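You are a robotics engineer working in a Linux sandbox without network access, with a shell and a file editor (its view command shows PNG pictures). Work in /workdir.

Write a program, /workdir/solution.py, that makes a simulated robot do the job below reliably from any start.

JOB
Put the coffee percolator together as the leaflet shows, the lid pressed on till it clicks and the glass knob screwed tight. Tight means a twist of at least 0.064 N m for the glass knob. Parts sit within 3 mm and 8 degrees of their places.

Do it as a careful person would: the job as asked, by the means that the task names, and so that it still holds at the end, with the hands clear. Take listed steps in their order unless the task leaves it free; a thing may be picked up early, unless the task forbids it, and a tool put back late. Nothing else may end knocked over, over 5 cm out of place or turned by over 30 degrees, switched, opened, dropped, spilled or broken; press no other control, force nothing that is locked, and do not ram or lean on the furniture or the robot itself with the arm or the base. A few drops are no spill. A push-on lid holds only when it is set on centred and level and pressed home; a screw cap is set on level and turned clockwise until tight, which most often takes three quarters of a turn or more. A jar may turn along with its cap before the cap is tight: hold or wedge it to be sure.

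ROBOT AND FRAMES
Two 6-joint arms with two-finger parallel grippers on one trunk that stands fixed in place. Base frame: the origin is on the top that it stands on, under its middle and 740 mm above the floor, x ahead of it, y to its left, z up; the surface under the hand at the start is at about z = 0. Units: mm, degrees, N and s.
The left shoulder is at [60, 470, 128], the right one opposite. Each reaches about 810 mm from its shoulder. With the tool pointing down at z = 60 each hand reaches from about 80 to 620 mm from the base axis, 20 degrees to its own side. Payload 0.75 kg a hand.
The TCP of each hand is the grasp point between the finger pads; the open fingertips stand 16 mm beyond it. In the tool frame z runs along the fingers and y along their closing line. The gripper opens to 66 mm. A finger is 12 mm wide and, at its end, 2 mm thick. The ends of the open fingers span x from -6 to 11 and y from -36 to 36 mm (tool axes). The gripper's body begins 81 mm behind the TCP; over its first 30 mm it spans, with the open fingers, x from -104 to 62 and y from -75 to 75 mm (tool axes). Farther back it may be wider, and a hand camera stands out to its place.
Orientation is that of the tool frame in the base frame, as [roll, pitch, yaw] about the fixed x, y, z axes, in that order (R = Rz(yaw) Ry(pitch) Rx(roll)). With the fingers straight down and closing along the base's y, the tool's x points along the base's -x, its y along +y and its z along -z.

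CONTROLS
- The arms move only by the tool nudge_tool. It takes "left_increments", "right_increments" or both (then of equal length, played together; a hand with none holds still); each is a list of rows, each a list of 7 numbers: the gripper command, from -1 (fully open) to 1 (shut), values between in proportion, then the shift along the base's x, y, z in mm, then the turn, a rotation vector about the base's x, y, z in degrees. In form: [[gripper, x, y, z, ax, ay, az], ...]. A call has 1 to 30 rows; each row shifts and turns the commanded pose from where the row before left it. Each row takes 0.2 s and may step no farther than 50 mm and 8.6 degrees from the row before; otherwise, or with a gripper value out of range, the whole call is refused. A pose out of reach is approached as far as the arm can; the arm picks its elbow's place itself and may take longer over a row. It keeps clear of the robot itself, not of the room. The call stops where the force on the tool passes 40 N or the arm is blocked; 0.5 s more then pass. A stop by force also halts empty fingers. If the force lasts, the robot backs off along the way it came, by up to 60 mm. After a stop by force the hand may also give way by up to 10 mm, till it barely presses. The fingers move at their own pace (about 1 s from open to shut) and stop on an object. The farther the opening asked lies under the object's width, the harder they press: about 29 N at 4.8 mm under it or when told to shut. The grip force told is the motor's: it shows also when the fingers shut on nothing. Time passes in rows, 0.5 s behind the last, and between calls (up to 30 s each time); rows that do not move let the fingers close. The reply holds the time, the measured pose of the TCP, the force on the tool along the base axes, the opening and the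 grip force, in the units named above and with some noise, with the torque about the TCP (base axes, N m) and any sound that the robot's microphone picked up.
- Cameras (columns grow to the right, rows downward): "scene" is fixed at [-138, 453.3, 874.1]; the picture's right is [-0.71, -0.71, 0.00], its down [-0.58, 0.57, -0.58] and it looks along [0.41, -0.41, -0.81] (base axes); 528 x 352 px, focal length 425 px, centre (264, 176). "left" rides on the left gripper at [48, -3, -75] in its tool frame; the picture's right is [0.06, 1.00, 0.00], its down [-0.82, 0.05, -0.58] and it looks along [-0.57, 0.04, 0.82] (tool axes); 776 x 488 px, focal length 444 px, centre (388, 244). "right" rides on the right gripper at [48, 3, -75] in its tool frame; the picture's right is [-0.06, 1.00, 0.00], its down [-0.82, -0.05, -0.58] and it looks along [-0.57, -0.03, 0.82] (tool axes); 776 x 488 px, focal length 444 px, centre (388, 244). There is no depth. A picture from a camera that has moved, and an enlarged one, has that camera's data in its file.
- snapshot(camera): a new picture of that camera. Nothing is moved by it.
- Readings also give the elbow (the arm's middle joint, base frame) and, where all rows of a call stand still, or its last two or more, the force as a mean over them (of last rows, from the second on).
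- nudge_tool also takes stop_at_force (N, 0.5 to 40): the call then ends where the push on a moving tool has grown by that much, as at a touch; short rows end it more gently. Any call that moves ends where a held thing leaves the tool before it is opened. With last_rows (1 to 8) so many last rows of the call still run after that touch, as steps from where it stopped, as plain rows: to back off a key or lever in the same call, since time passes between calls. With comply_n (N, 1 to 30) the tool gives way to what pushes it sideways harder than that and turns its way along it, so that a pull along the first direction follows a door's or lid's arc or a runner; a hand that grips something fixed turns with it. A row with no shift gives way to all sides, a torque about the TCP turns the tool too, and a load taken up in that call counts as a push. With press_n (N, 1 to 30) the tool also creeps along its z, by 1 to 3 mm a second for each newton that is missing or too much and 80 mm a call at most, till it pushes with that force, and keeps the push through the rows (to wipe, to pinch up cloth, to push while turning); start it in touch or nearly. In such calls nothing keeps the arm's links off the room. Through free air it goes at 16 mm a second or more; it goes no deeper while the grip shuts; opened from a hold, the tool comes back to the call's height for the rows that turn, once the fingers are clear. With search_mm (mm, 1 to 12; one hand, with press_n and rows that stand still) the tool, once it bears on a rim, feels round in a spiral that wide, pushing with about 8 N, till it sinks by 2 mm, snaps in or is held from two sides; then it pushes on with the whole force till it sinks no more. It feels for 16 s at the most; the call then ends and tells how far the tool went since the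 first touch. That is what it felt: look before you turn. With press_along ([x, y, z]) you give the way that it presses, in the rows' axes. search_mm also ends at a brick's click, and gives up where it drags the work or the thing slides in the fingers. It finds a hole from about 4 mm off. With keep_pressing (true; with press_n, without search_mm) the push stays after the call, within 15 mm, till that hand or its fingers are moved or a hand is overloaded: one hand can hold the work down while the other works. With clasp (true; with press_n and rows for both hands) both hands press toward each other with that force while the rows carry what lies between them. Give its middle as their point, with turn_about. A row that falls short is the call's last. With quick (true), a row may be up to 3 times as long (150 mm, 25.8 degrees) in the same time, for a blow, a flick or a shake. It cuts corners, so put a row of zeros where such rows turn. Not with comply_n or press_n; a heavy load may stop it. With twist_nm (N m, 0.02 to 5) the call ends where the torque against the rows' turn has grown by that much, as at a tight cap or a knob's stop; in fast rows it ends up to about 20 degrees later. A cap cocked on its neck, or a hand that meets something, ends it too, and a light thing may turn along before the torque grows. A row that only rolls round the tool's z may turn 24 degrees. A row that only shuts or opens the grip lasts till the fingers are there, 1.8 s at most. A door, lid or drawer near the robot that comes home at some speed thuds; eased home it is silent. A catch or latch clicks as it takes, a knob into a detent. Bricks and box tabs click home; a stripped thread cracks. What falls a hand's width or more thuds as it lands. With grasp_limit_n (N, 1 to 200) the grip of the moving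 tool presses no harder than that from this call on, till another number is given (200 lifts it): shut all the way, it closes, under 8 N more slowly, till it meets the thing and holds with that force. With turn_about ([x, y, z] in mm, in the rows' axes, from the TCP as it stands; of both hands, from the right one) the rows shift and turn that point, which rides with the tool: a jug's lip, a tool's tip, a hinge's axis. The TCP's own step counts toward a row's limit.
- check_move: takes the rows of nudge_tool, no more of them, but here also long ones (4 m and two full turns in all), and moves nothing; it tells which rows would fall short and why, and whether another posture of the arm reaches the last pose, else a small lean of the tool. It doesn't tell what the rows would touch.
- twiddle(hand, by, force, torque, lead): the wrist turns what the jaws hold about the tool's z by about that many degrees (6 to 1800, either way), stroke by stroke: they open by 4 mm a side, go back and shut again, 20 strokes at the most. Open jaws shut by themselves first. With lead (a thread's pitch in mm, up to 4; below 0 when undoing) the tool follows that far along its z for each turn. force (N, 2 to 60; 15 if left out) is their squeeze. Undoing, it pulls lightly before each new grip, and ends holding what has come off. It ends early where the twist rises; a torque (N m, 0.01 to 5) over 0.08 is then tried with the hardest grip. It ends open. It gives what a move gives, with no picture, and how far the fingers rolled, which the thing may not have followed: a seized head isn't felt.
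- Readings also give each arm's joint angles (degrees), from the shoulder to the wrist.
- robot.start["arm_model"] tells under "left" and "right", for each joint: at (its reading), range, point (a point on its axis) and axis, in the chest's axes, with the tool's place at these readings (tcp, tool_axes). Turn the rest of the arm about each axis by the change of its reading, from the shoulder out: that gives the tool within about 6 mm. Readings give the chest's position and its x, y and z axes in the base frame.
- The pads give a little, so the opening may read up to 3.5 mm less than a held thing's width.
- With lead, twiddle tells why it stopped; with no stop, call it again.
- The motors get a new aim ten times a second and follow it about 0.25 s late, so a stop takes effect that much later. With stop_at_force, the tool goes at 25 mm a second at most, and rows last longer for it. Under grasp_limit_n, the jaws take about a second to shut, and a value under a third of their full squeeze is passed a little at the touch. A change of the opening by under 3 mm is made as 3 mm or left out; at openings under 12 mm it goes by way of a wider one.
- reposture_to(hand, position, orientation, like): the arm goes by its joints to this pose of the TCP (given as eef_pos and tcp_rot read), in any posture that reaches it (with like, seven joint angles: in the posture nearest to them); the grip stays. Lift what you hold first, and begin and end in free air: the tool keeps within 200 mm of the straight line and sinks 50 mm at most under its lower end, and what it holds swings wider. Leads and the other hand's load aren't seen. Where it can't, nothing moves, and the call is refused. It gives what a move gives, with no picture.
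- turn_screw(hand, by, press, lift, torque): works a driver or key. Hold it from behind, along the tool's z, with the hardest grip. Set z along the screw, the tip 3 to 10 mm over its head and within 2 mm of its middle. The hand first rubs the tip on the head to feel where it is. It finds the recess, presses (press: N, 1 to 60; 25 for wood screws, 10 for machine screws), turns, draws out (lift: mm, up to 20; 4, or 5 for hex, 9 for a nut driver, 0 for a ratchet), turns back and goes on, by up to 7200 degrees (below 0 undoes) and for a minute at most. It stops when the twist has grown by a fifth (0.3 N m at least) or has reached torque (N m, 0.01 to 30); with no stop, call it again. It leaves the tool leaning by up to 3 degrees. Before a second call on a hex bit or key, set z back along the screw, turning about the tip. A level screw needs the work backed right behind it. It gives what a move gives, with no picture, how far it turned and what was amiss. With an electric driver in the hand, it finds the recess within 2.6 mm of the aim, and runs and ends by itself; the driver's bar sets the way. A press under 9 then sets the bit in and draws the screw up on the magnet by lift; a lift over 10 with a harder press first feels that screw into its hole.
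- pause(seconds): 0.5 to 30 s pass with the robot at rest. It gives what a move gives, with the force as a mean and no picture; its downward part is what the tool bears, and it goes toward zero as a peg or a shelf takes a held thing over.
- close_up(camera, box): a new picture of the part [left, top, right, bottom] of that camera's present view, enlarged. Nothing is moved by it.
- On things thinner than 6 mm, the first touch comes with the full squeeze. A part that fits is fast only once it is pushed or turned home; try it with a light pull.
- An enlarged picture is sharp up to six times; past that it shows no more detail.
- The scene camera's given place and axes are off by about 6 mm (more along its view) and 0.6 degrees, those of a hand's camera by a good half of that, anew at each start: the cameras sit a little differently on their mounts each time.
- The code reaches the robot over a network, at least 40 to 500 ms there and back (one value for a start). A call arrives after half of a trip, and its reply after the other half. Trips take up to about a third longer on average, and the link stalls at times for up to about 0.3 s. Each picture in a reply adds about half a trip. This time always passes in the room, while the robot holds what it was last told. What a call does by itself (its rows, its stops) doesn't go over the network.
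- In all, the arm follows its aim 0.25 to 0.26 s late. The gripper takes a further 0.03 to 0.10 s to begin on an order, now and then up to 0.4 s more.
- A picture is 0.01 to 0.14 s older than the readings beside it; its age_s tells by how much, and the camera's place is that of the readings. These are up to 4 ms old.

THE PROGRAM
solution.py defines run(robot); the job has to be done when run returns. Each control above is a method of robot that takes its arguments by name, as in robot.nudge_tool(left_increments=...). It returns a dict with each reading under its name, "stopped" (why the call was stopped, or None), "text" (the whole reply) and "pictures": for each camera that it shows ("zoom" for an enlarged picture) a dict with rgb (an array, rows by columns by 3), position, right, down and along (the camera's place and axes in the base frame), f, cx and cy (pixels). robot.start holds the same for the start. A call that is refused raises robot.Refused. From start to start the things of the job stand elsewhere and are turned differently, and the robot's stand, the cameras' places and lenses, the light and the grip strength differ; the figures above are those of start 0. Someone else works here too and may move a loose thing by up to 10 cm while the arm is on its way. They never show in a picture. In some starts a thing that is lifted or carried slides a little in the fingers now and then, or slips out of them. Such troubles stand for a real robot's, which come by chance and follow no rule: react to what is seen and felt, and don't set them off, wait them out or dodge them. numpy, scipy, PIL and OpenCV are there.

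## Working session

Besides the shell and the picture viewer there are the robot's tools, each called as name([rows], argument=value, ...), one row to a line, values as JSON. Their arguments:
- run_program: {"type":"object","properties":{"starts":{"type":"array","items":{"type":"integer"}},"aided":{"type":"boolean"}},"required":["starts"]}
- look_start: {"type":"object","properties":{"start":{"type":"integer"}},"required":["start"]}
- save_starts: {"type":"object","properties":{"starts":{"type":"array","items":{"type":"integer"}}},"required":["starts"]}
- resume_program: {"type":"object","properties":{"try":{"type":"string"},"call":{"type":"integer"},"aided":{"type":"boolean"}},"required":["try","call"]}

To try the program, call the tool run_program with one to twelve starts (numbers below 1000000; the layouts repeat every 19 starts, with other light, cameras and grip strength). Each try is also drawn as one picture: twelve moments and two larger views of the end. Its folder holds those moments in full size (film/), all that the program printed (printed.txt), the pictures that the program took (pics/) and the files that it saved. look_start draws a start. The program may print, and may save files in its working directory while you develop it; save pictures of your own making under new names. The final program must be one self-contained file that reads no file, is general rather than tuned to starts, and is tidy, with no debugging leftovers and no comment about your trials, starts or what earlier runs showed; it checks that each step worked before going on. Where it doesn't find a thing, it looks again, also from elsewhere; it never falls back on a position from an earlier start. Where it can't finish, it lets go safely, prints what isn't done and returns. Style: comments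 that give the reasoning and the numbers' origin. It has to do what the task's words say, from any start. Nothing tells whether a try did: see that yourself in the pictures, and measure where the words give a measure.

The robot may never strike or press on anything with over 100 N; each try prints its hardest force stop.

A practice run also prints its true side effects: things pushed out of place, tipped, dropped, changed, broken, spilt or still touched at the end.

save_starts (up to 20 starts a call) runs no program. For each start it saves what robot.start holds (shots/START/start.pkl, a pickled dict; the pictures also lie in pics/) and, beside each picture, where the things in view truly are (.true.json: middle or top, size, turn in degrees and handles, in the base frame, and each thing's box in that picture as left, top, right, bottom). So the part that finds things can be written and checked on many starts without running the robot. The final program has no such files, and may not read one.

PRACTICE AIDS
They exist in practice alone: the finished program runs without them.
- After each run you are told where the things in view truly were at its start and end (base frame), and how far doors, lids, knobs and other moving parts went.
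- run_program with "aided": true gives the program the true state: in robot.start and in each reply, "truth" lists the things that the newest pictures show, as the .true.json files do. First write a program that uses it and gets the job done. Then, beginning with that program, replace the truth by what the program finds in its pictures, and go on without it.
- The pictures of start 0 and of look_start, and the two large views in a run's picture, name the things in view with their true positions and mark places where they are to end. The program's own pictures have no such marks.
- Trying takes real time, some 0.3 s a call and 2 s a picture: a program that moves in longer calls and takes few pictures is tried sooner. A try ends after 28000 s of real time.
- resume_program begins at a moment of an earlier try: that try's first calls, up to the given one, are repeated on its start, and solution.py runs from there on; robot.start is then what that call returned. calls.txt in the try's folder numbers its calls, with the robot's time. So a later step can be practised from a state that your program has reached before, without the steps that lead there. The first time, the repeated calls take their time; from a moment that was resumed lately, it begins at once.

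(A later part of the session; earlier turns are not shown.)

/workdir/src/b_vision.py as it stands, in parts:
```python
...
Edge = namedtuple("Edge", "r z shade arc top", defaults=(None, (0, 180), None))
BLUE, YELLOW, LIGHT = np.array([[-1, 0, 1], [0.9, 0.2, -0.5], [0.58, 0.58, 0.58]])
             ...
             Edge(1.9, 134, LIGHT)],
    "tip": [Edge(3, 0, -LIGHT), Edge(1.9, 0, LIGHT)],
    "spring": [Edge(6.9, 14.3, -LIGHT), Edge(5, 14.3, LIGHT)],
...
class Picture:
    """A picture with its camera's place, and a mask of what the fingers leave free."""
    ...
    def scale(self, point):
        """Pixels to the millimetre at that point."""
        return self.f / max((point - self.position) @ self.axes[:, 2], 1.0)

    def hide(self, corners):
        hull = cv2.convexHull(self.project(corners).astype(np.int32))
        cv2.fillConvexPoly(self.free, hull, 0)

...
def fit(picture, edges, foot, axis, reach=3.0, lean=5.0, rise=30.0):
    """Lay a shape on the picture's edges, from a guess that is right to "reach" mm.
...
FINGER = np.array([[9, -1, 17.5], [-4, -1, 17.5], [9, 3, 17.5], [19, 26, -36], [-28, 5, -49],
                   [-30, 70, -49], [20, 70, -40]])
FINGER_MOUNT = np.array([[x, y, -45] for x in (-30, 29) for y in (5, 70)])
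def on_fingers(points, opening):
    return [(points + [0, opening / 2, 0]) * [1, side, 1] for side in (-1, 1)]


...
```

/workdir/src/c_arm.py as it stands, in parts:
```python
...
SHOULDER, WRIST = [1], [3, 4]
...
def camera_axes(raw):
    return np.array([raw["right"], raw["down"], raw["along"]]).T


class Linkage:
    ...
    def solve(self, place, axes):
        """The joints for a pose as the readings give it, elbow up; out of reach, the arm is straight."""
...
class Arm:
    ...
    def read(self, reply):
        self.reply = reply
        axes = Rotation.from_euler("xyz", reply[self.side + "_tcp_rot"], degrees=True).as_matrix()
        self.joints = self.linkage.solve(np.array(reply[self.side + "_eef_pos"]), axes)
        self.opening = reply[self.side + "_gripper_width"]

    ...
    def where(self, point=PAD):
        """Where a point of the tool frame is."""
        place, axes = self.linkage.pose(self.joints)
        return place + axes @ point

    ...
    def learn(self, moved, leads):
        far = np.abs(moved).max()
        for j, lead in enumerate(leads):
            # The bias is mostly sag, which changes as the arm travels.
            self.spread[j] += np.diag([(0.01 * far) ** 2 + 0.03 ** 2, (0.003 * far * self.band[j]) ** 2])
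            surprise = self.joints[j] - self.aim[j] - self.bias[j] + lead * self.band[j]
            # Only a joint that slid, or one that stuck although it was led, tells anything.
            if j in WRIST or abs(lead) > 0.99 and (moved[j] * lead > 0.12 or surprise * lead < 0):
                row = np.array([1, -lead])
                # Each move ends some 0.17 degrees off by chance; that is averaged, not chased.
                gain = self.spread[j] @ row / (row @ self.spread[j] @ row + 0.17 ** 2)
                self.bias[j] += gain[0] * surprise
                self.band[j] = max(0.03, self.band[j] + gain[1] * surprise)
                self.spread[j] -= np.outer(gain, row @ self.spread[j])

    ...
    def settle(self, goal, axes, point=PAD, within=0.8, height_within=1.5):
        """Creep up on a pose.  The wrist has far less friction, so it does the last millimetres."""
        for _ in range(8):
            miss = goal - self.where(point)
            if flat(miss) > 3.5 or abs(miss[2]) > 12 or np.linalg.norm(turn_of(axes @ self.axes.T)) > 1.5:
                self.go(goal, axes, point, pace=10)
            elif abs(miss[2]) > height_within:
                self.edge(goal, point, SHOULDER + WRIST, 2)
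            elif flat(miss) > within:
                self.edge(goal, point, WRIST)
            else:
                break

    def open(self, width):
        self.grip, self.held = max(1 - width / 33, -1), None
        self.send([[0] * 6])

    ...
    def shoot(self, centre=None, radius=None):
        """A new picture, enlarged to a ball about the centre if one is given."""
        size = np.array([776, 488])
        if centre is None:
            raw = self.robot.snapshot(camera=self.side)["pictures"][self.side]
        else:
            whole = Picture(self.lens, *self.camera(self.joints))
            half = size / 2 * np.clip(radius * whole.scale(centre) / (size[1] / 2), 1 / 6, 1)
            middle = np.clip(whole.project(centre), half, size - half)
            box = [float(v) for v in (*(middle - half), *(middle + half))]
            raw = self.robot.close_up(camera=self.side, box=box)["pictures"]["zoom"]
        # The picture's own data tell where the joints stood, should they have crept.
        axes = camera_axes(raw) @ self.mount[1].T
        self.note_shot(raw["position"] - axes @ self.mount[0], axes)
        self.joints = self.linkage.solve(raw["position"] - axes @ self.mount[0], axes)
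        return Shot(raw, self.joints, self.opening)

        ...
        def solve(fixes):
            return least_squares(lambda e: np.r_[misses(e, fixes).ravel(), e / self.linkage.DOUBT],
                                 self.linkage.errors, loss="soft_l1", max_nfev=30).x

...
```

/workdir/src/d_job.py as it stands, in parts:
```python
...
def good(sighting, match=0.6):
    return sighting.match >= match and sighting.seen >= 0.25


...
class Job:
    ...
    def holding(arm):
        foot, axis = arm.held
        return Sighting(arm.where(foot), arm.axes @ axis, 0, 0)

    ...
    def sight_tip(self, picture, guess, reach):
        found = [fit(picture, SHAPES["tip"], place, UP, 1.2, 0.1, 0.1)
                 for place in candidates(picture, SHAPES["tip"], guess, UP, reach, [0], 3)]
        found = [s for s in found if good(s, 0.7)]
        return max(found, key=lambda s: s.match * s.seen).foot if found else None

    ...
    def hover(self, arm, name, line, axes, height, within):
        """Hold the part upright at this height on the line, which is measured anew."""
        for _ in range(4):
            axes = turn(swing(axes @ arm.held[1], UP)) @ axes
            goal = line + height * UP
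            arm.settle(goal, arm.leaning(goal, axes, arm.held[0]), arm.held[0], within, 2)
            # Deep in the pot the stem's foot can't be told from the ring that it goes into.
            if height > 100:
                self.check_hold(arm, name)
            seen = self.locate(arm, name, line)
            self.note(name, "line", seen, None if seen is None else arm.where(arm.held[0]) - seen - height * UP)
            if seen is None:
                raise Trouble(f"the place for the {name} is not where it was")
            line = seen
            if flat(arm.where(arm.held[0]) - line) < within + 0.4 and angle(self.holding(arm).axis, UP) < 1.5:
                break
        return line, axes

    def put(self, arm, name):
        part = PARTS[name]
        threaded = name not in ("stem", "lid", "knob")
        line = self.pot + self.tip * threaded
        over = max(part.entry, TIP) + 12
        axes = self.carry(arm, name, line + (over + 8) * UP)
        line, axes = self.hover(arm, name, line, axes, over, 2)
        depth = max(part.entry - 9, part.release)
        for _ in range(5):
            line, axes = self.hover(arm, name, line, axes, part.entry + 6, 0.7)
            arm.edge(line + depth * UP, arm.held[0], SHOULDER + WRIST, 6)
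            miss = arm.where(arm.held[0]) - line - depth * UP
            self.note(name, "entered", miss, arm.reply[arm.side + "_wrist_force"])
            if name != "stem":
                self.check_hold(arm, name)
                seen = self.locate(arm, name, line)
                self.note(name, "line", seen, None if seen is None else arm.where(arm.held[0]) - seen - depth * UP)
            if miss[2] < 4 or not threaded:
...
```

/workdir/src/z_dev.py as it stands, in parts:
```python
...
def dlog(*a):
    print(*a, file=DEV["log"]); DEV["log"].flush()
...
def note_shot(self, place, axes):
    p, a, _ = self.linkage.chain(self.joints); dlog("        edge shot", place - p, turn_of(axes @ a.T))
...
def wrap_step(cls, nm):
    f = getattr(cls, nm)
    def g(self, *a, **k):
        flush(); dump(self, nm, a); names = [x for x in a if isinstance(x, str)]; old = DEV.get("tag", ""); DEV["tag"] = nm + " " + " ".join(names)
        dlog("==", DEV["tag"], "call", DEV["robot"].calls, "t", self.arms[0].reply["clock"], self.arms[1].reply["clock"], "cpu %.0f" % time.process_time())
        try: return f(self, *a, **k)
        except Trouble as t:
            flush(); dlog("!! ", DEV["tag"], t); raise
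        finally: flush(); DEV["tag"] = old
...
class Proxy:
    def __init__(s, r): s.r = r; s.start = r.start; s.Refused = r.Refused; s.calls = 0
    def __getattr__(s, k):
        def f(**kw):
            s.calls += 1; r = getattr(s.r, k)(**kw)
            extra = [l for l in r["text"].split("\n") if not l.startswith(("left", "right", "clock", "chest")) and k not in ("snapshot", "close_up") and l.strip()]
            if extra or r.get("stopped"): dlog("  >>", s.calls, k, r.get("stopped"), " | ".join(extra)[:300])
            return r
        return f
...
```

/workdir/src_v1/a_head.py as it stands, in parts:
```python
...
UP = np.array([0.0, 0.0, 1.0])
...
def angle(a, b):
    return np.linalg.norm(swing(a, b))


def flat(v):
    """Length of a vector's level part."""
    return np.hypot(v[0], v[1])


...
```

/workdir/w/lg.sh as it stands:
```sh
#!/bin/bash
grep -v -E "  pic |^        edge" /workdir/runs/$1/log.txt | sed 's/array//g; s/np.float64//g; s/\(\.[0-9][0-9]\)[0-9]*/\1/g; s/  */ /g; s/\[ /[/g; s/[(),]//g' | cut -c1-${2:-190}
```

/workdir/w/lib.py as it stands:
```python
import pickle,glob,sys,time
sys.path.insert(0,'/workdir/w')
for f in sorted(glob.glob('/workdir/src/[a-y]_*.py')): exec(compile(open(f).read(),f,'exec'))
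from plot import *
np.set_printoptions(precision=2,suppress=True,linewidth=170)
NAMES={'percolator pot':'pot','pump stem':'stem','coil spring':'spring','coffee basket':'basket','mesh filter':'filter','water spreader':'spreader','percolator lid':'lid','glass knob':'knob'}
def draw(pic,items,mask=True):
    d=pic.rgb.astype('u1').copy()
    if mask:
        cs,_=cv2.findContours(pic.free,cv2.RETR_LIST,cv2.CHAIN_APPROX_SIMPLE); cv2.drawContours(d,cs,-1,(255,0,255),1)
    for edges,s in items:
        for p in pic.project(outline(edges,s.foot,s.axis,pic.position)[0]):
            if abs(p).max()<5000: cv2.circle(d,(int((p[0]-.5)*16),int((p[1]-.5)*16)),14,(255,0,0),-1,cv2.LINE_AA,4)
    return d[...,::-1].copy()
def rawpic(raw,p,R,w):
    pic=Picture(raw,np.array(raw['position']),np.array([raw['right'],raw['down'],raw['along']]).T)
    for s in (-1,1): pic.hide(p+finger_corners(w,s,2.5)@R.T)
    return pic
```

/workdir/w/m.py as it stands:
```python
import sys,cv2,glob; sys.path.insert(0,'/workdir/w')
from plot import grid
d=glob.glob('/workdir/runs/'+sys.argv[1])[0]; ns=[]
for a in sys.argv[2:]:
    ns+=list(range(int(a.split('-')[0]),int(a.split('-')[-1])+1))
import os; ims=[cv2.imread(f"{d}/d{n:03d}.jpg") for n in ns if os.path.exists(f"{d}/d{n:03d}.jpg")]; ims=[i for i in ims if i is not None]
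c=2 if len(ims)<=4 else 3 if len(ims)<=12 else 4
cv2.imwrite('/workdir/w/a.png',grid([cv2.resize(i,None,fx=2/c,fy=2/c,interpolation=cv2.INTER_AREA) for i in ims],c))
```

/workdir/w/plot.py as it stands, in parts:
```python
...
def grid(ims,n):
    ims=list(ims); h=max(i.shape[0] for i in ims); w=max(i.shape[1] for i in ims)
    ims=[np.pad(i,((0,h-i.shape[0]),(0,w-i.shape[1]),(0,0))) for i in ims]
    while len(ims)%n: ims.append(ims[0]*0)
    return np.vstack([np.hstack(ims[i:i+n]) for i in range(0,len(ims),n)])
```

View /workdir/w/a.png

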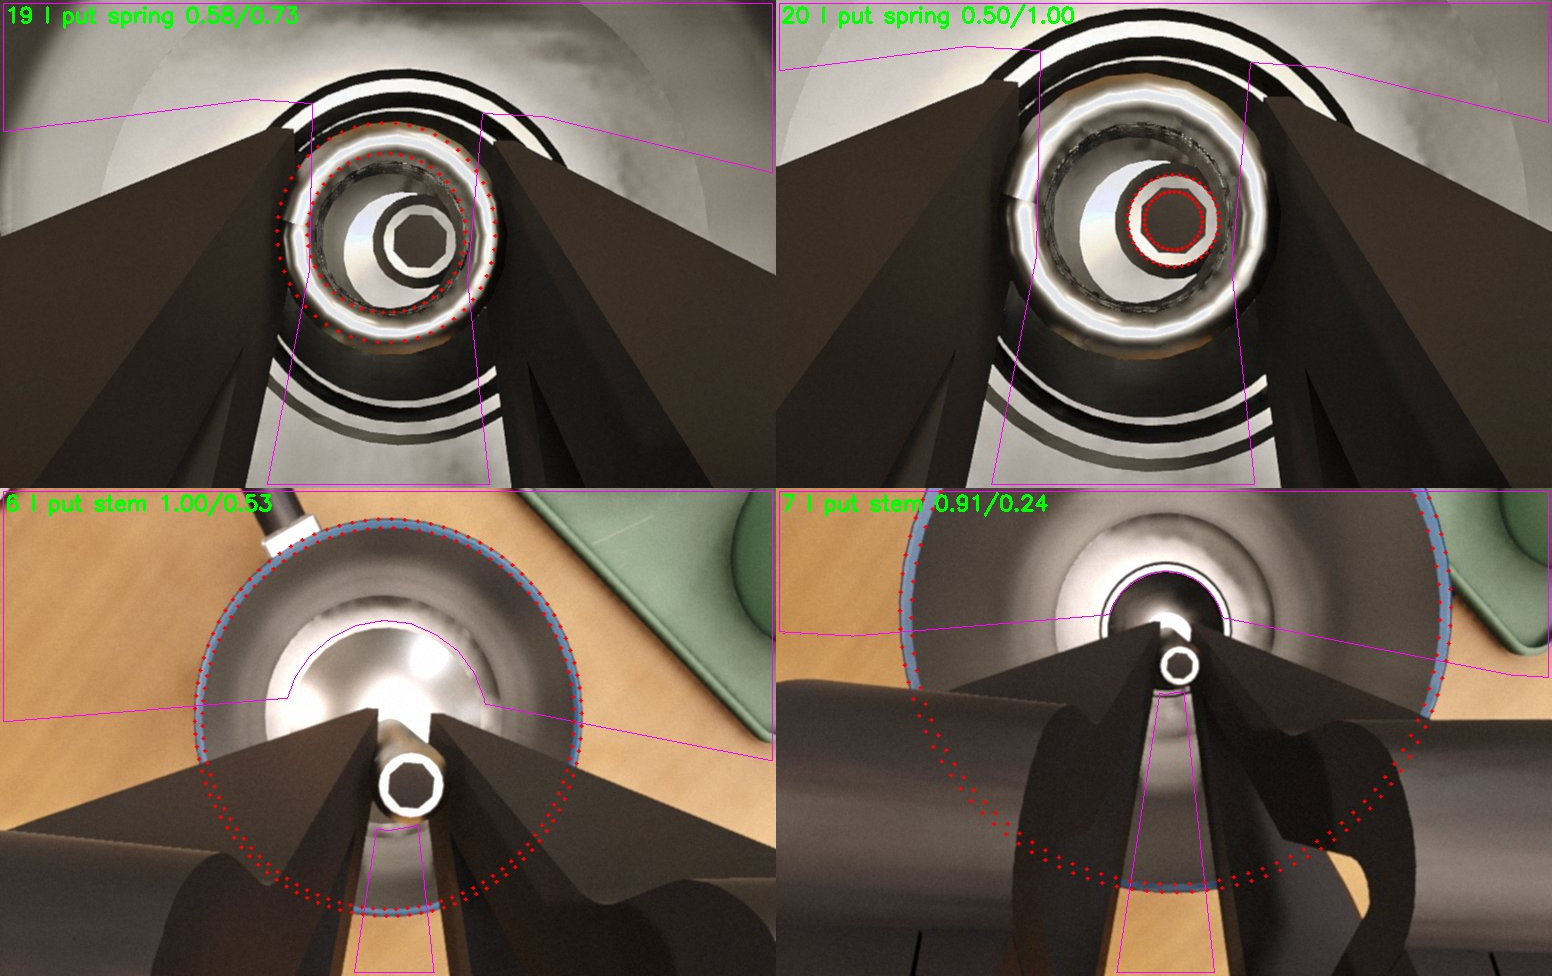

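```bash
cd /workdir; for r in 014_start3 014_start4; do grep -E "edge shot|==" runs/$r/log.txt | grep -v -E "\[ ?-?0\.0?[0-9]? +-?0\.0?[0-9]? +-?0\.0?[0-9]? *\] \[" | cut -c1-90; done
```

```text
== survey  call 0 t 0.0 0.0 cpu 0
        edge shot [-0.42 -0.14 -0.04] [-0.06 -0.06 -0.03]
        edge shot [ 0.16 -0.09  0.03] [-0.02 -0.01  0.03]
        edge shot [ 0.35 -0.05 -0.35] [-0.08 -0.17 -0.02]
        edge shot [-0.37  0.03 -0.31] [ 0.07 -0.05 -0.02]
        edge shot [0.26 0.06 0.07] [ 0.01 -0.06 -0.02]
        edge shot [-0.07  0.17 -0.16] [ 0.04 -0.1  -0.03]
        edge shot [ 0.55  0.24 -0.06] [-0.03 -0.17 -0.1 ]
        edge shot [-0.23  0.04 -0.43] [ 0.11 -0.1   0.  ]
        edge shot [-0.29  0.27 -0.17] [0.04 0.09 0.06]
        edge shot [ 0.42  0.36 -0.11] [ 0.03  0.02 -0.01]
        edge shot [ 0.62 -0.17 -0.29] [-0.03 -0.1  -0.02]
        edge shot [ 0.14  0.13 -0.1 ] [-0.05 -0.07  0.06]
        edge shot [-0.28  0.46 -0.29] [-0.11 -0.06 -0.03]
        edge shot [0.15 0.23 0.09] [-0.09 -0.01  0.02]
        edge shot [0.36 0.01 0.09] [ 0.06 -0.12  0.05]
        edge shot [-0.27 -0.23  0.01] [-0.04  0.02  0.04]
== pick stem call 45 t 66.3 128.2 cpu 29
        edge shot [ 0.05  0.17 -0.18] [ 0.04 -0.03 -0.05]
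        edge shot [0.09 0.11 0.17] [ 0.03 -0.05 -0.07]
== put stem call 56 t 153.8 128.2 cpu 29
        edge shot [ 0.38 -0.05 -0.17] [-0.08 -0.15 -0.01]
        edge shot [ 0.56 -0.07  0.  ] [-0.07 -0.2   0.  ]
        edge shot [ 0.58 -0.06  0.01] [-0.06 -0.16 -0.06]
        edge shot [ 0.24 -0.11 -0.04] [-0.06 -0.09 -0.06]
        edge shot [ 0.24 -0.21 -0.29] [-0.1  -0.08 -0.03]
        edge shot [ 0.49 -0.14 -0.16] [-0.06 -0.14 -0.06]
== inspect stem call 99 t 205.1 128.2 cpu 30
        edge shot [ 0.73  0.09 -0.12] [-0.06 -0.22 -0.05]
== pick spring call 105 t 221.9 128.2 cpu 30
        edge shot [ 0.44  0.16 -0.01] [-0.02 -0.21 -0.11]
        edge shot [ 0.35  0.21 -0.  ] [-0.07 -0.19 -0.01]
        edge shot [ 0.42 -0.33 -0.25] [-0.11 -0.16  0.05]
        edge shot [ 0.5  -0.27 -0.01] [-0.01 -0.16  0.01]
== put spring call 123 t 253.9 128.2 cpu 31
        edge shot [ 0.39 -0.   -0.14] [-0.01 -0.19  0.01]
        edge shot [ 0.11 -0.02  0.01] [-0.01 -0.   -0.  ]
== survey  call 0 t 0.0 0.0 cpu 0
        edge shot [-0.61  0.16 -0.08] [-0.01  0.03  0.08]
        edge shot [-0.12  0.06  0.08] [-0.03 -0.01 -0.02]
        edge shot [ 0.35 -0.46  0.06] [-0.02 -0.2   0.11]
        edge shot [-0.02  0.19 -0.19] [ 0.02 -0.03 -0.07]
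        edge shot [-0.    0.13 -0.18] [ 0.02 -0.05 -0.02]
        edge shot [ 0.21 -0.34  0.05] [ 0.02 -0.08  0.02]
        edge shot [ 0.16  0.22 -0.27] [ 0.04 -0.06  0.1 ]
        edge shot [-0.05  0.24 -0.31] [0.07 0.03 0.03]
        edge shot [ 0.39 -0.01  0.2 ] [ 0.02 -0.01 -0.03]
        edge shot [-0.04  0.33  0.04] [ 0.03 -0.07 -0.04]
        edge shot [ 0.19 -0.01 -0.19] [ 0.04 -0.1   0.07]
        edge shot [0.2  0.19 0.18] [ 0.01 -0.09  0.05]
        edge shot [ 0.4  -0.15  0.21] [-0.06 -0.1  -0.01]
        edge shot [-0.11  0.45  0.12] [ 0.1  -0.05  0.12]
        edge shot [ 0.12 -0.05  0.19] [-0.03 -0.04 -0.01]
        edge shot [-0.02 -0.38  0.19] [ 0.02 -0.1   0.  ]
== pick stem call 45 t 70.8 136.8 cpu 30
        edge shot [ 0.55  0.14 -0.46] [ 0.02 -0.12  0.05]
        edge shot [-0.06  0.08 -0.97] [-0.02 -0.09  0.02]
        edge shot [ 0.32 -0.24  0.04] [ 0.06 -0.1   0.03]
        edge shot [-0.01 -0.33  0.18] [ 0.04 -0.08  0.  ]
== put stem call 65 t 183.3 136.8 cpu 30
        edge shot [ 0.63 -0.23  2.44] [-0.36 -0.5   0.05]
        edge shot [ 0.61 -0.35  0.23] [-0.07 -0.11  0.06]
```

```bash
cd /workdir; cat > w/t2.py <<'E'
exec(open('/workdir/w/lib.py').read())
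import json
def load(run,n):
    R=pickle.load(open('runs/%s/recs.pkl'%run,'rb')); r=[x for x in R if x['n']==n][0]
    best=None
    for f in sorted(glob.glob('runs/%s/pics/*.json'%run)):
        j=json.load(open(f))
        if 'f' in j and abs(j['f']-r['f'])<.06 and abs(j['cx']-r['c'][0])<.06 and abs(j['cy']-r['c'][1])<.06 and np.linalg.norm(np.array(j['position'])-r['pos'])<40: best=f
    j=json.load(open(best)); j['rgb']=cv2.imread(best[:-4]+'png')[...,::-1]
    pic=Picture(j,r['pos'],r['axes']); p,a=r['pose']
    for c in on_fingers(FINGER,r['w'])+on_fingers(FINGER_MOUNT,r['w']): pic.hide(p+c@a.T)
    return pic,r
if __name__=='__main__':
  for run,n in (('014_start3',20),('014_start3',11),('011_start3',30)):
    pic,r=load(run,n); g=[s for e,s in r['fits'] if e[0][0]<3.5]
    if not g: print('no',n); continue
    g=max(g,key=lambda s:s[2])
    for ro,ri in ((3,1.9),(2.9,1.95),(2.85,1.95),(2.85,2.0),(2.8,2.0),(2.9,2.05),(2.8,1.9)):
        s=fit(pic,[Edge(ro,0,-LIGHT),Edge(ri,0,LIGHT)],g[0],UP,1.2,.1,.1); print(n,ro,ri,s.foot,round(s.match,2),pic.scale(g[0]).round(1))
E
python3 w/t2.py
```

```text
20 3 1.9 [188.72   2.3  139.93] 0.5 15.3
20 2.9 1.95 [188.73   2.3  139.98] 0.53 15.3
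20 2.85 1.95 [188.72   2.38 139.99] 0.46 15.3
20 2.85 2.0 [188.73   2.39 139.99] 0.51 15.3
20 2.8 2.0 [188.6    2.42 139.97] 0.49 15.3
20 2.9 2.05 [188.74   2.31 140.  ] 0.79 15.3
20 2.8 1.9 [188.59   2.45 139.97] 0.42 15.3
no 11
30 3 1.9 [188.33   3.79 140.4 ] 1.0 3.7
30 2.9 1.95 [188.35   3.75 140.4 ] 0.97 3.7
30 2.85 1.95 [188.38   3.71 140.4 ] 0.86 3.7
30 2.85 2.0 [188.37   3.71 140.4 ] 0.86 3.7
30 2.8 2.0 [188.38   3.68 140.4 ] 0.71 3.7
30 2.9 2.05 [188.35   3.75 140.4 ] 0.97 3.7
30 2.8 1.9 [188.48   3.64 140.4 ] 0.63 3.7
```

```bash
cd /workdir; sed -i 's/for ro,ri in .*/for ro,ri in ((3,2.05),(3,2.1),(3.05,2.1),(2.95,2.1),(3,2.15)):/' w/t2.py; python3 w/t2.py
python3 - <<'E'
p='src/c_arm.py'; s=open(p).read()
s=s.replace('''            if j in WRIST or abs(lead) > 0.99 and (moved[j] * lead > 0.12 or surprise * lead < 0):
''','''            if (abs(moved[j]) > 0.05 or abs(surprise) > 0.25 if j in WRIST else
                    abs(lead) > 0.99 and (moved[j] * lead > 0.12 or surprise * lead < 0)):
''')
s=s.replace('''        for _ in range(8):
            miss = goal - self.where(point)
''','''        for _ in range(6):
            miss = goal - self.where(point)
''')
s=s.replace('''        # The picture's own data tell where the joints stood, should they have crept.
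        axes = camera_axes(raw) @ self.mount[1].T
        self.note_shot(raw["position"] - axes @ self.mount[0], axes)
        self.joints = self.linkage.solve(raw["position"] - axes @ self.mount[0], axes)
''','''        self.note_shot(raw["position"] - camera_axes(raw) @ self.mount[1].T @ self.mount[0], camera_axes(raw) @ self.mount[1].T)
''')
s=s.replace('''        size = np.array([776, 488])
''','''        size = np.array([776, 488])
        if not self.rested:
            # The joints creep on for a moment after a move.
            self.read(self.robot.pause(seconds=0.6))
            self.rested = True
''')
s=s.replace('''        self.reply = reply
''','''        self.reply, self.rested = reply, False
''')
open(p,'w').write(s)
p='src/b_vision.py'; s=open(p).read()
s=s.replace('[Edge(3, 0, -LIGHT), Edge(1.9, 0, LIGHT)]','[Edge(3, 0, -LIGHT), Edge(2.1, 0, LIGHT)]')
open(p,'w').write(s)
p='src/d_job.py'; s=open(p).read()
s=s.replace('if good(s, 0.7)]','if good(s, 0.5)]').replace("sighting.seen >= 0.25","sighting.seen >= 0.15")
s=s.replace('''            line = seen
            if flat(arm.where(arm.held[0]) - line) < within + 0.4 and angle(self.holding(arm).axis, UP) < 1.5:
                break
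''','''            line = seen
            if flat(arm.where(arm.held[0]) - line) < within + 1 and angle(self.holding(arm).axis, UP) < 1.5:
                break
''').replace("part.entry + 6, 0.7)","part.entry + 6, 0.8)")
open(p,'w').write(s)
p='src/z_dev.py'; s=open(p).read()
s=s.replace('''    def g(self, *a, **k):''','''    def g(self, *a, **k):''')
s=s.replace('''            s.calls += 1; r = getattr(s.r, k)(**kw)
''','''            s.calls += 1; r = getattr(s.r, k)(**kw)
            if k == "pause": dlog("        edge pause", *[np.array(r[h + "_eef_pos"]) - s.last[h + "_eef_pos"] for h in ("left", "right")])
            if "left_eef_pos" in r: s.last = r
''').replace("s.calls = 0\n","s.calls = 0; s.last = r.start\n")
open(p,'w').write(s)
E
w/mk.sh
```

```text
20 3 2.05 [188.73   2.31 139.95] 0.78 15.3
20 3 2.1 [188.72   2.29 139.95] 0.86 15.3
20 3.05 2.1 [188.67   2.2  139.96] 0.63 15.3
20 2.95 2.1 [188.73   2.3  139.96] 0.87 15.3
20 3 2.15 [188.72   2.28 139.94] 0.95 15.3
no 11
30 3 2.05 [188.34   3.77 140.4 ] 1.0 3.7
30 3 2.1 [188.34   3.77 140.39] 1.0 3.7
30 3.05 2.1 [188.34   3.77 140.39] 1.0 3.7
30 2.95 2.1 [188.34   3.76 140.4 ] 1.0 3.7
30 3 2.15 [188.34   3.77 140.39] 1.0 3.7
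1166 solution.py
```

run_program(starts=[3,4,5,6])

```text
start 3: the program ran to its end; ended at 258 s after 117 calls; force stops 0; side effects: none; picture: runs/015_start3/film.png
truly, at the start (base frame, mm): percolator pot middle [189.0, 12.0, 68.0], turned 23.0 degrees; pump stem middle [278.0, 207.0, 73.0], turned -90.0 degrees; coil spring middle [132.0, 195.0, 13.0], turned 25.0 degrees; coffee basket middle [98.0, -175.0, 26.0], turned -94.0 degrees; mesh filter middle [115.0, 267.0, 13.0], turned 171.0 degrees; water spreader middle [228.0, 295.0, 15.0], turned -90.0 degrees; percolator lid middle [228.0, -180.0, 21.0], turned -80.0 degrees; glass knob middle [154.0, -333.0, 16.0], turned 143.0 degrees; percolator leaflet middle [465.0, 143.0, 133.0], turned -87.0 degrees; pump tray middle [193.0, 257.0, 7.0], turned -90.0 degrees; basket tray middle [169.0, -212.0, 6.0], turned -94.0 degrees
truly, at the end (base frame, mm): percolator pot middle [189.0, 12.0, 68.0], turned 23.0 degrees; pump stem middle [182.0, 9.0, 72.0], turned 96.0 degrees; coil spring middle [132.0, 195.0, 13.0], turned 25.0 degrees; coffee basket middle [98.0, -175.0, 26.0], turned -94.0 degrees; mesh filter middle [115.0, 267.0, 13.0], turned 171.0 degrees; water spreader middle [228.0, 295.0, 15.0], turned -90.0 degrees; percolator lid middle [228.0, -180.0, 21.0], turned -80.0 degrees; glass knob middle [154.0, -333.0, 16.0], turned 143.0 degrees; pump tray middle [193.0, 257.0, 7.0], turned -90.0 degrees; basket tray middle [169.0, -212.0, 6.0], turned -94.0 degrees; percolator leaflet middle [465.0, 143.0, 133.0], turned -87.0 degrees
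Not done: the spring is not where it was

start 4: the program ran to its end; ended at 277 s after 114 calls; force stops 0; side effects: none; picture: runs/015_start4/film.png
truly, at the start (base frame, mm): percolator pot middle [302.0, -22.0, 68.0], turned -19.0 degrees; pump stem middle [381.0, 212.0, 73.0], turned -92.0 degrees; coil spring middle [248.0, 219.0, 13.0], turned 0.0 degrees; coffee basket middle [206.0, -208.0, 26.0], turned 98.0 degrees; mesh filter middle [224.0, 299.0, 13.0], turned -92.0 degrees; water spreader middle [334.0, 302.0, 15.0], turned -92.0 degrees; percolator lid middle [337.0, -198.0, 21.0], turned 103.0 degrees; glass knob middle [233.0, -336.0, 18.0], turned 25.0 degrees; pump tray middle [297.0, 265.0, 7.0], turned -92.0 degrees; basket tray middle [294.0, -224.0, 6.0], turned -88.0 degrees; percolator leaflet middle [572.0, 0.0, 133.0], turned -92.0 degrees
truly, at the end (base frame, mm): percolator pot middle [302.0, -22.0, 68.0], turned -19.0 degrees; pump stem middle [297.0, -20.0, 72.0], turned -119.0 degrees; coil spring middle [248.0, 219.0, 13.0], turned 0.0 degrees; coffee basket middle [206.0, -208.0, 26.0], turned 98.0 degrees; mesh filter middle [224.0, 299.0, 13.0], turned -92.0 degrees; water spreader middle [334.0, 302.0, 15.0], turned -92.0 degrees; percolator lid middle [337.0, -198.0, 21.0], turned 103.0 degrees; glass knob middle [233.0, -336.0, 18.0], turned 25.0 degrees; pump tray middle [297.0, 265.0, 7.0], turned -92.0 degrees; basket tray middle [294.0, -224.0, 6.0], turned -88.0 degrees; percolator leaflet middle [572.0, 0.0, 133.0], turned -92.0 degrees
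Not done: the spring is not where it was

start 5: the program ran to its end; ended at 790 s after 394 calls; force stops 0; side effects: perc knob is still touched; picture: runs/015_start5/film.png
truly, at the start (base frame, mm): percolator pot middle [178.0, -54.0, 68.0], turned 21.0 degrees; pump stem middle [283.0, 142.0, 73.0], turned -88.0 degrees; coil spring middle [161.0, 141.0, 13.0], turned 87.0 degrees; coffee basket middle [129.0, -236.0, 26.0], turned -92.0 degrees; mesh filter middle [121.0, 219.0, 13.0], turned -88.0 degrees; water spreader middle [231.0, 229.0, 15.0], turned -88.0 degrees; percolator lid middle [277.0, -253.0, 21.0], turned -72.0 degrees; glass knob middle [120.0, -327.0, 21.0], turned -75.0 degrees; percolator leaflet middle [475.0, 57.0, 133.0], turned -93.0 degrees; pump tray middle [197.0, 189.0, 7.0], turned -88.0 degrees; basket tray middle [201.0, -271.0, 6.0], turned -92.0 degrees
truly, at the end (base frame, mm): percolator pot middle [182.0, -31.0, 68.0], turned 17.0 degrees; pump stem middle [176.0, -32.0, 72.0], turned 99.0 degrees; coil spring middle [176.0, -32.0, 64.0], turned 46.0 degrees; coffee basket middle [176.0, -32.0, 93.0], turned -57.0 degrees; percolator lid middle [175.0, -33.0, 143.0], turned -47.0 degrees; glass knob middle [171.0, -58.0, 189.0], turned -84.0 degrees; pump tray middle [197.0, 189.0, 7.0], turned -88.0 degrees; basket tray middle [201.0, -271.0, 6.0], turned -92.0 degrees; percolator leaflet middle [475.0, 57.0, 133.0], turned -93.0 degrees
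Not done: the place for the knob is not where it was

start 6: the program ran to its end; ended at 263 s after 112 calls; force stops 0; side effects: none; picture: runs/015_start6/film.png
truly, at the start (base frame, mm): percolator pot middle [256.0, 5.0, 68.0], turned -148.0 degrees; pump stem middle [331.0, 225.0, 73.0], turned -87.0 degrees; coffee basket middle [188.0, -223.0, 26.0], turned -88.0 degrees; mesh filter middle [170.0, 226.0, 13.0], turned 119.0 degrees; water spreader middle [276.0, 310.0, 15.0], turned -87.0 degrees; percolator lid middle [325.0, -250.0, 21.0], turned -88.0 degrees; percolator leaflet middle [529.0, -23.0, 133.0], turned -93.0 degrees; basket tray middle [263.0, -253.0, 6.0], turned -88.0 degrees; pump tray middle [243.0, 270.0, 7.0], turned -87.0 degrees
truly, at the end (base frame, mm): percolator pot middle [256.0, 5.0, 68.0], turned -148.0 degrees; coffee basket middle [188.0, -223.0, 26.0], turned -88.0 degrees; mesh filter middle [170.0, 226.0, 13.0], turned 119.0 degrees; water spreader middle [276.0, 310.0, 15.0], turned -87.0 degrees; percolator lid middle [325.0, -250.0, 21.0], turned -88.0 degrees; glass knob middle [183.0, -316.0, 21.0], turned 134.0 degrees; pump tray middle [243.0, 270.0, 7.0], turned -87.0 degrees; basket tray middle [263.0, -253.0, 6.0], turned -88.0 degrees
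Not done: the spring is not where it was
```

```bash
cd /workdir; w/lg.sh 015_start5 230 | sed -n '/pick spring/,$p' | grep -v -E "heading|^ sight .* w 6[56]"
```

```text
== pick spring call 107 t 269.4 170.0 cpu 33
 sight spring [159.58 140.75 5.02] [-0.1  0.02 0. ] [0. 0.] 0.6 pad [160.08 141.11 16.29] w 28.6
 sight spring [169.86 136.09 157.54] [0.6  0.13 0.05] [-3.04 -0.22] 0.52 pad [169.12 135.62 166.71] w 13.0
== put spring call 133 t 315.8 170.0 cpu 33
 sight spring [169.46 -55.91 150.53] [-0.66 0.09 -0.02] [0.21 -0.02] 0.65 pad [169.7 -56.23 159.74] w 13.0
 spring line [171.36 -57.71 -0.02] [-1.9 1.8 -1.45]
 sight spring [171.95 -57.4  147.54] [-0.03 -0.11 0. ] [-0.18 0.23] 0.73 pad [172.06 -57.7 156.85] w 13.0
 spring line [171.37 -57.66 -0.04] [0.59 0.26 1.58]
 spring entered [-1. -1.05 2.19] [-0.7 0.5 1.4]
 sight spring [170.41 -58.44 133.18] [0.04 0.28 0.03] [1.08 -0.67] 0.63 pad [170.65 -58.72 141.24] w 13.0
 spring line [171.29 -57.97 -0.06] [-0.88 -0.47 2.24]
 spring down [-0.78 1.36 -1.09] [1.1 -2.2 2.9]
== inspect spring call 159 t 354.4 170.0 cpu 34
 tip [0.51 0.17 5. ] rim [170.44 -57.43 134.68]
 spring seated [0.58 0.46 0. ] 0.00 0.44
== pick basket call 166 t 374.3 170.0 cpu 34
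 sight basket [127.71 -236.34 3.77] [-0.07 -0.22 0.24] [-0.25 0.3 ] 0.96 pad [126.37 -237.61 35.61] w 40.0
 sight basket [137.45 -233.38 131.95] [0.4  0.16 -0.09] [-2.81 0.06] 0.93 pad [135.39 -233.75 163.6 ] w 11.9
== put basket call 194 t 374.3 422.3 cpu 34
 sight basket [169.96 -57.28 153.09] [0.01 -0.14 0.01] [-0.23 0.01] 0.96 pad [169.64 -57.86 184.79] w 11.9
 basket line [171.46 -55.99 -0.02] [-1.51 -1.29 1.11]
 sight basket [170.89 -56.5  142.64] [-0.55 -0.07 -3.46] [-0.31 0.75] 0.96 pad [170.53 -56.58 177.69] w 11.9
 basket line [171.57 -56.19 -0.04] [-0.68 -0.31 -3.32]
 basket entered [0.63 1.06 1.41] [-0.6 -0.8 0.3]
 sight basket [172.18 -55.14 132.38] [-0.02 -0.01 0. ] [-0.35 2.01] 0.94 pad [171.8 -54.46 167.41] w 11.9
 basket line [171.89 -55.55 -0.06] [0.29 0.41 1.43]
 basket down [2.75 -3.77 0.59] [-0.2 1.2 1.0]
== inspect basket call 221 t 374.3 462.3 cpu 35
 tip [-0.16 0.84 5. ] rim [170.52 -56.71 135.03]
 basket seated [0.31 1.6  -2.34] 0.31 0.88
== pick filter call 228 t 374.3 482.1 cpu 36
 sight filter [119.63 217.01 4.32] [0.15 -0.24 0.15] [0.08 -0.24] 0.78 pad [118.89 216.8 16.34] w 47.5
 sight filter [120.47 217.82 151.36] [0.21 -1.03 0.86] [0.24 -0.9 ] 0.47 pad [120.37 218.11 161.47] w 20.3
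== put filter call 244 t 509.1 482.1 cpu 36
 sight filter [168.98 -56.24 150.65] [-0.2  0.23 -2.73] [0.46 -0.52] 0.96 pad [169.4 -56.96 163.58] w 19.4
 filter line [170.64 -57.04 -0.02] [-1.66 0.8 -1.33]
 sight filter [170.09 -56.8  116.76] [0.01 0.03 -0.25] [0.61 0.65] 0.99 pad [170.59 -57.31 129.95] w 19.4
 filter line [170.79 -57. -0.04] [-0.71 0.2 -1.2 ]
 filter entered [1.57 -0.78 1.19] [-0.3 0.4 0.6]
 sight filter [172.35 -57.81 104.29] [-0.01 -0.03 0.14] [0.34 -0.4 ] 0.93 pad [172.77 -58.53 117.23] w 19.4
 filter line [171.68 -57.7 -0.05] [0.67 -0.11 1.34]
 filter down [-1.34 0.96 1.27] [1.1 -6.0 -0.1]
== inspect filter call 267 t 550.6 482.1 cpu 37
 tip [-0.06 1.18 5. ] rim [170.39 -57.2 135.16]
 filter seated [0.34 0.22 -3.53] 0.22 0.73
== pick spreader call 274 t 570.4 482.1 cpu 37
 sight spreader [229.08 226.66 3.79] [-0.07 0.06 -0.13] [0.01 -0.24] 0.99 pad [227.99 227.01 18.81] w 43.9
 sight spreader [230.52 225.44 146.75] [0.15 0.32 0.28] [0.05 -0.61] 0.94 pad [230.4 224.83 161.76] w 16.4
== put spreader call 291 t 599.7 482.1 cpu 37
 sight spreader [170.57 -56.36 150.36] [0.07 -0.38 -1.15] [0.25 0.27] 0.91 pad [170.41 -55.78 166.73] w 15.8
 spreader line [170.8 -56.86 -0.01] [-0.22 0.5 -1.63]
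 sight spreader [171.21 -56.93 147.06] [0.  -0.01 0.01] [0.2  0.07] 0.92 pad [171.02 -56.42 163.42] w 15.8
 spreader line [170.75 -56.94 -0.03] [0.46 0.01 1.09]
 spreader entered [-0.88 -0.37 0.89] [0.7 0.9 0.7]
 sight spreader [169.88 -57.28 131.98] [0.01 0.02 0.13] [0.79 -1.58] 0.88 pad [169.87 -57.24 148.22] w 15.8
 spreader line [170.75 -57.03 -0.06] [-0.87 -0.25 1.04]
 spreader down [-0.02 0.9 -2.08] [0.5 -1.9 1.6]
== inspect spreader call 316 t 641.2 482.1 cpu 38
 tip [-0.15 1.13 5. ] rim [170.89 -57.35 135.18]
 spreader seated [0.32 0.12 -2.27] 0.33 0.88
== pick lid call 323 t 660.9 482.1 cpu 38
 sight lid [275.47 -253.62 4.19] [-0.02 0.04 0.06] [0.  0.09] 0.98 pad [275.16 -253.64 29.67] w 61.9
 sight lid [276.64 -248.92 140.12] [-0.21 0.12 -0.08] [-0.34 -0.48] 0.91 pad [276.35 -249.33 165.68] w 34.0
== put lid call 340 t 660.9 695.1 cpu 39
 sight lid [171.3  -57.  151.99] [-0.29 0.21 0. ] [0.34 1.35] 0.93 pad [171.42 -56.63 177.55] w 34.0
 lid line [171.54 -56.2 0. ] [-0.24 -0.8 -0.01]
 sight lid [171.49 -55.13 141.52] [0.09 1.52 0.21] [-0.07 -0.15] 0.92 pad [171.44 -55.44 167.09] w 34.0
 lid line [171.46 -55.99 -0.01] [0.04 0.85 0.53]
 lid entered [0.28 1.14 2.78] [-1.2 -1.9 2.8]
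 sight lid [171.75 -54.84 131.77] [0.01 -0.  -0.01] [0.16 1.11] 0.95 pad [171.79 -54.58 157.34] w 34.0
 lid line [171.39 -55.65 -0.01] [0.36 0.81 2.78]
== press_lid call 357 t 660.9 716.3 cpu 40
 >> 358 nudge_tool None heard: snap
 clock: 720.5
left_eef_pos: [117.7 234.5 251.5]
left_tcp_rot: [-177.3 -9.6 177.0]
left_wrist_force: [1.4 -2.7 0.9]
left_mean force: [0.74 -2.66 1.56]
left_torque: [0.03 -0.07 -0.03]
left_gripper_width: 65.9
left_grip_force: 0.0
left_joint angles: [68.2 -21.4 0.0 107.7 9.9 95.2 66.1]
left_elbow: [40.0 520.0 428.9]
right_eef_pos: [171.6 -55.0 159.6]
right_tcp_rot: [-178.3 -18.8 57.7]
right_wrist_force: [-2.3 -8.1 28.2]
right_mean force: [-1.84 -6.28 20.23]
right_torque: [-0.05 -0.12 -0.02]
right_gripper_width: 34.2
right_grip_force: 32.7
right_joint angles: [77.0 3.2 0.0 101.4 -5.4 57.1 -158.7]
right_elbow: [77.0 -396.1 424.1]
right joints allow a turn about the tool's z of: [330.0 -10.0]
chest position: [0.0 -0.0 128.0]
chest axes: [[1.0 0.0 0.00] [0.0 1.0 0.0] [-0.00 0.0 1.0]]
heard: snap [174.75 -46.17 123.6 ]
== inspect lid call 361 t 660.9 725.1 cpu 40
 lid seated [2.34 7.49 -3.39] 0.22 0.94
== pick knob call 368 t 660.9 745.7 cpu 40
 sight knob [118.85 -325.1  4.67] [0.22 0.12 0.25] [0.02 0.2 ] 0.97 pad [118.6 -325.5 21.97] w 58.0
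 sight knob [114.5  -342.9  152.62] [-0.06 -1.  -0.57] [-0.32 0.15] 0.98 pad [114.32 -342.51 171.98] w 32.0
== put knob call 386 t 660.9 775.6 cpu 40
 sight knob [170.64 -55.91 169.85] [-0.07 0.04 0.11] [-0.26 -1.26] 0.97 pad [170.54 -55.93 189.2 ] w 32.0
 knob line None None
!! put knob the place for the knob is not where it was
end cpu 41
```

```bash
cd /workdir; for s in 3 4 6; do w/lg.sh 015_start$s | tail -6; done; grep -E "edge (shot|pause)" runs/015_start5/log.txt | sed -n 50,70p | cut -c1-100; cat > w/last.py <<'E'
import cv2,glob,numpy as np,sys
sys.path.insert(0,'/workdir/w')
from plot import grid
k=int(sys.argv[1]); ims=[]
for r in sys.argv[2:]: ims+=[cv2.imread(f) for f in sorted(glob.glob('/workdir/runs/%s/d*.jpg'%r))[-k:]]
c=2 if len(ims)<=4 else 3 if len(ims)<=12 else 4
cv2.imwrite('/workdir/w/a.png',grid([cv2.resize(i,None,fx=2/c,fy=2/c,interpolation=cv2.INTER_AREA) for i in ims],c))
E
python3 w/last.py 1 015_start3 015_start4 015_start6 015_start5
```

```text
 stem seated [-0.63 -1.48 -4.4 ] 0.27 0.82
== pick spring call 111 t 241.4 152.0 cpu 33
 heading -165 30.31
 sight spring None pad [139.02 191.66 165.17] w 65.9
!! pick spring the spring is not where it was
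end cpu 33
 stem seated [1.11 -1.03 -4.93] 0.07 0.81
== pick spring call 109 t 263.3 164.1 cpu 33
 heading -120 34.03
 sight spring None pad [246.13 218.34 165.2 ] w 65.8
!! pick spring the spring is not where it was
end cpu 33
== pick spring call 104 t 245.4 163.3 cpu 33
 heading -60 35.00
 sight spring [155.48 314.03 4.99] [0.23 0.61 -0.01] [-0. -0.] 0.61 pad [155.62 314.22 167.79] w 65.9
 sight spring None pad [155.16 316.9 45.03] w 65.9
!! pick spring the spring is not where it was
end cpu 33
        edge pause [0.2 0.1 0. ] [0. 0. 0.]
        edge shot [-0.29  0.32  0.13] [ 0.08  0.04 -0.05]
        edge shot [-0.29  0.32  0.13] [ 0.08  0.04 -0.05]
        edge pause [ 0.1 -0.1 -0.1] [0. 0. 0.]
        edge shot [-0.14  0.09  0.18] [0.04 0.04 0.  ]
        edge pause [-0.1  0.  -0.1] [0. 0. 0.]
        edge shot [-0.29  0.29  0.25] [ 0.03  0.12 -0.01]
        edge pause [0.3 0.4 0.1] [0. 0. 0.]
        edge shot [-0.48 -0.12 -0.18] [ 0.02  0.13 -0.06]
        edge pause [0. 0. 0.] [0. 0. 0.]
        edge shot [-0.33  0.26  0.09] [ 0.07  0.12 -0.04]
        edge pause [0. 0. 0.] [0. 0. 0.]
        edge shot [-0.14  0.29  0.26] [ 0.09  0.1  -0.12]
        edge shot [-0.14  0.29  0.26] [ 0.09  0.1  -0.12]
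        edge pause [-0.1 -0.1  0.1] [0. 0. 0.]
        edge shot [-0.21  0.41  0.04] [ 0.12  0.08 -0.  ]
        edge shot [-0.21  0.41  0.04] [ 0.12  0.08 -0.  ]
        edge pause [ 0.   0.4 -1.2] [0. 0. 0.]
        edge shot [-0.19  0.06  0.07] [ 0.12  0.05 -0.06]
        edge shot [-0.19  0.06  0.07] [ 0.12  0.05 -0.06]
        edge pause [-0.1  0.  -0.1] [0. 0. 0.]
```

View /workdir/w/a.png

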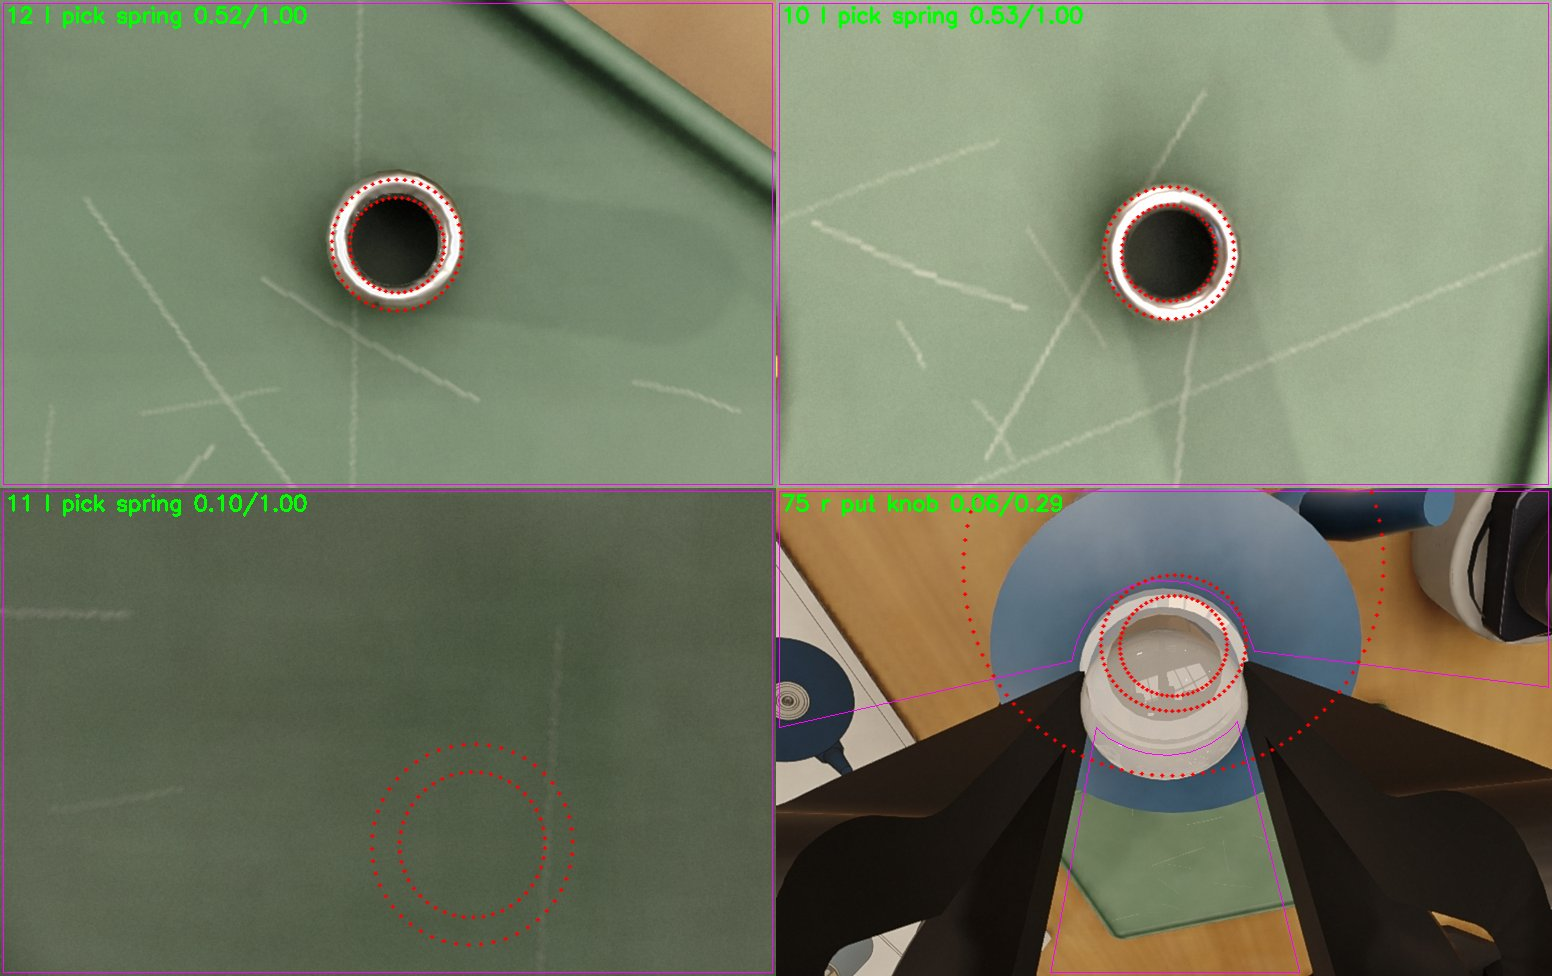

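```bash
cd /workdir; grep "pic " runs/015_start5/log.txt | tail -18; python3 w/m.py 015_start5 26 28 38 40 52 54 65 67 68 69 74 75; w/lg.sh 015_start5 230 | sed -n '/inspect lid/,$p'
```

```text
      pic 58 r pick lid 0.98/1.00
      pic 59 r pick lid 0.98/0.82
      pic 60 r pick lid 0.98/0.78
      pic 61 r pick lid 0.91/0.64
      pic 62 r put lid 0.93/0.63
      pic 63 r put lid 0.69/1.00
      pic 64 r put lid 0.92/0.64
      pic 65 r put lid 0.70/1.00
      pic 66 r put lid 0.95/0.64
      pic 67 r put lid 0.69/1.00
      pic 68 r inspect lid
      pic 69 r inspect lid 0.94/0.93
      pic 70 r pick knob 0.96/0.90
      pic 71 r pick knob 0.97/1.00
      pic 72 r pick knob 0.97/1.00
      pic 73 r pick knob 0.98/0.87
      pic 74 r put knob 0.97/0.87
      pic 75 r put knob 0.06/0.29
== inspect lid call 361 t 660.9 725.1 cpu 40
 sight lid [172.78 -49.63 124.11] [2.34 7.49 -3.39] [-0.08 0.21] 0.94 pad [160.76 -89.48 238.35] w 66.1
 lid seated [2.34 7.49 -3.39] 0.22 0.94
== pick knob call 368 t 660.9 745.7 cpu 40
 heading 15 28.69
 sight knob [117.96 -324.58 4.83] [0.15 0.26 0.03] [0.09 0.05] 0.96 pad [111.61 -325.4 169.26] w 66.1
 sight knob [118.63 -325.22 4.42] [0.67 -0.64 -0.41] [0.08 0.1 ] 0.97 pad [118.82 -314.34 58.02] w 66.1
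 sight knob [118.85 -325.1  4.67] [0.22 0.12 0.25] [0.02 0.2 ] 0.97 pad [118.6 -325.5 21.97] w 58.0
 sight knob [114.5  -342.9  152.62] [-0.06 -1.  -0.57] [-0.32 0.15] 0.98 pad [114.32 -342.51 171.98] w 32.0
== put knob call 386 t 660.9 775.6 cpu 40
 sight knob [170.64 -55.91 169.85] [-0.07 0.04 0.11] [-0.26 -1.26] 0.97 pad [170.54 -55.93 189.2 ] w 32.0
 knob line None None
!! put knob the place for the knob is not where it was
end cpu 41
```

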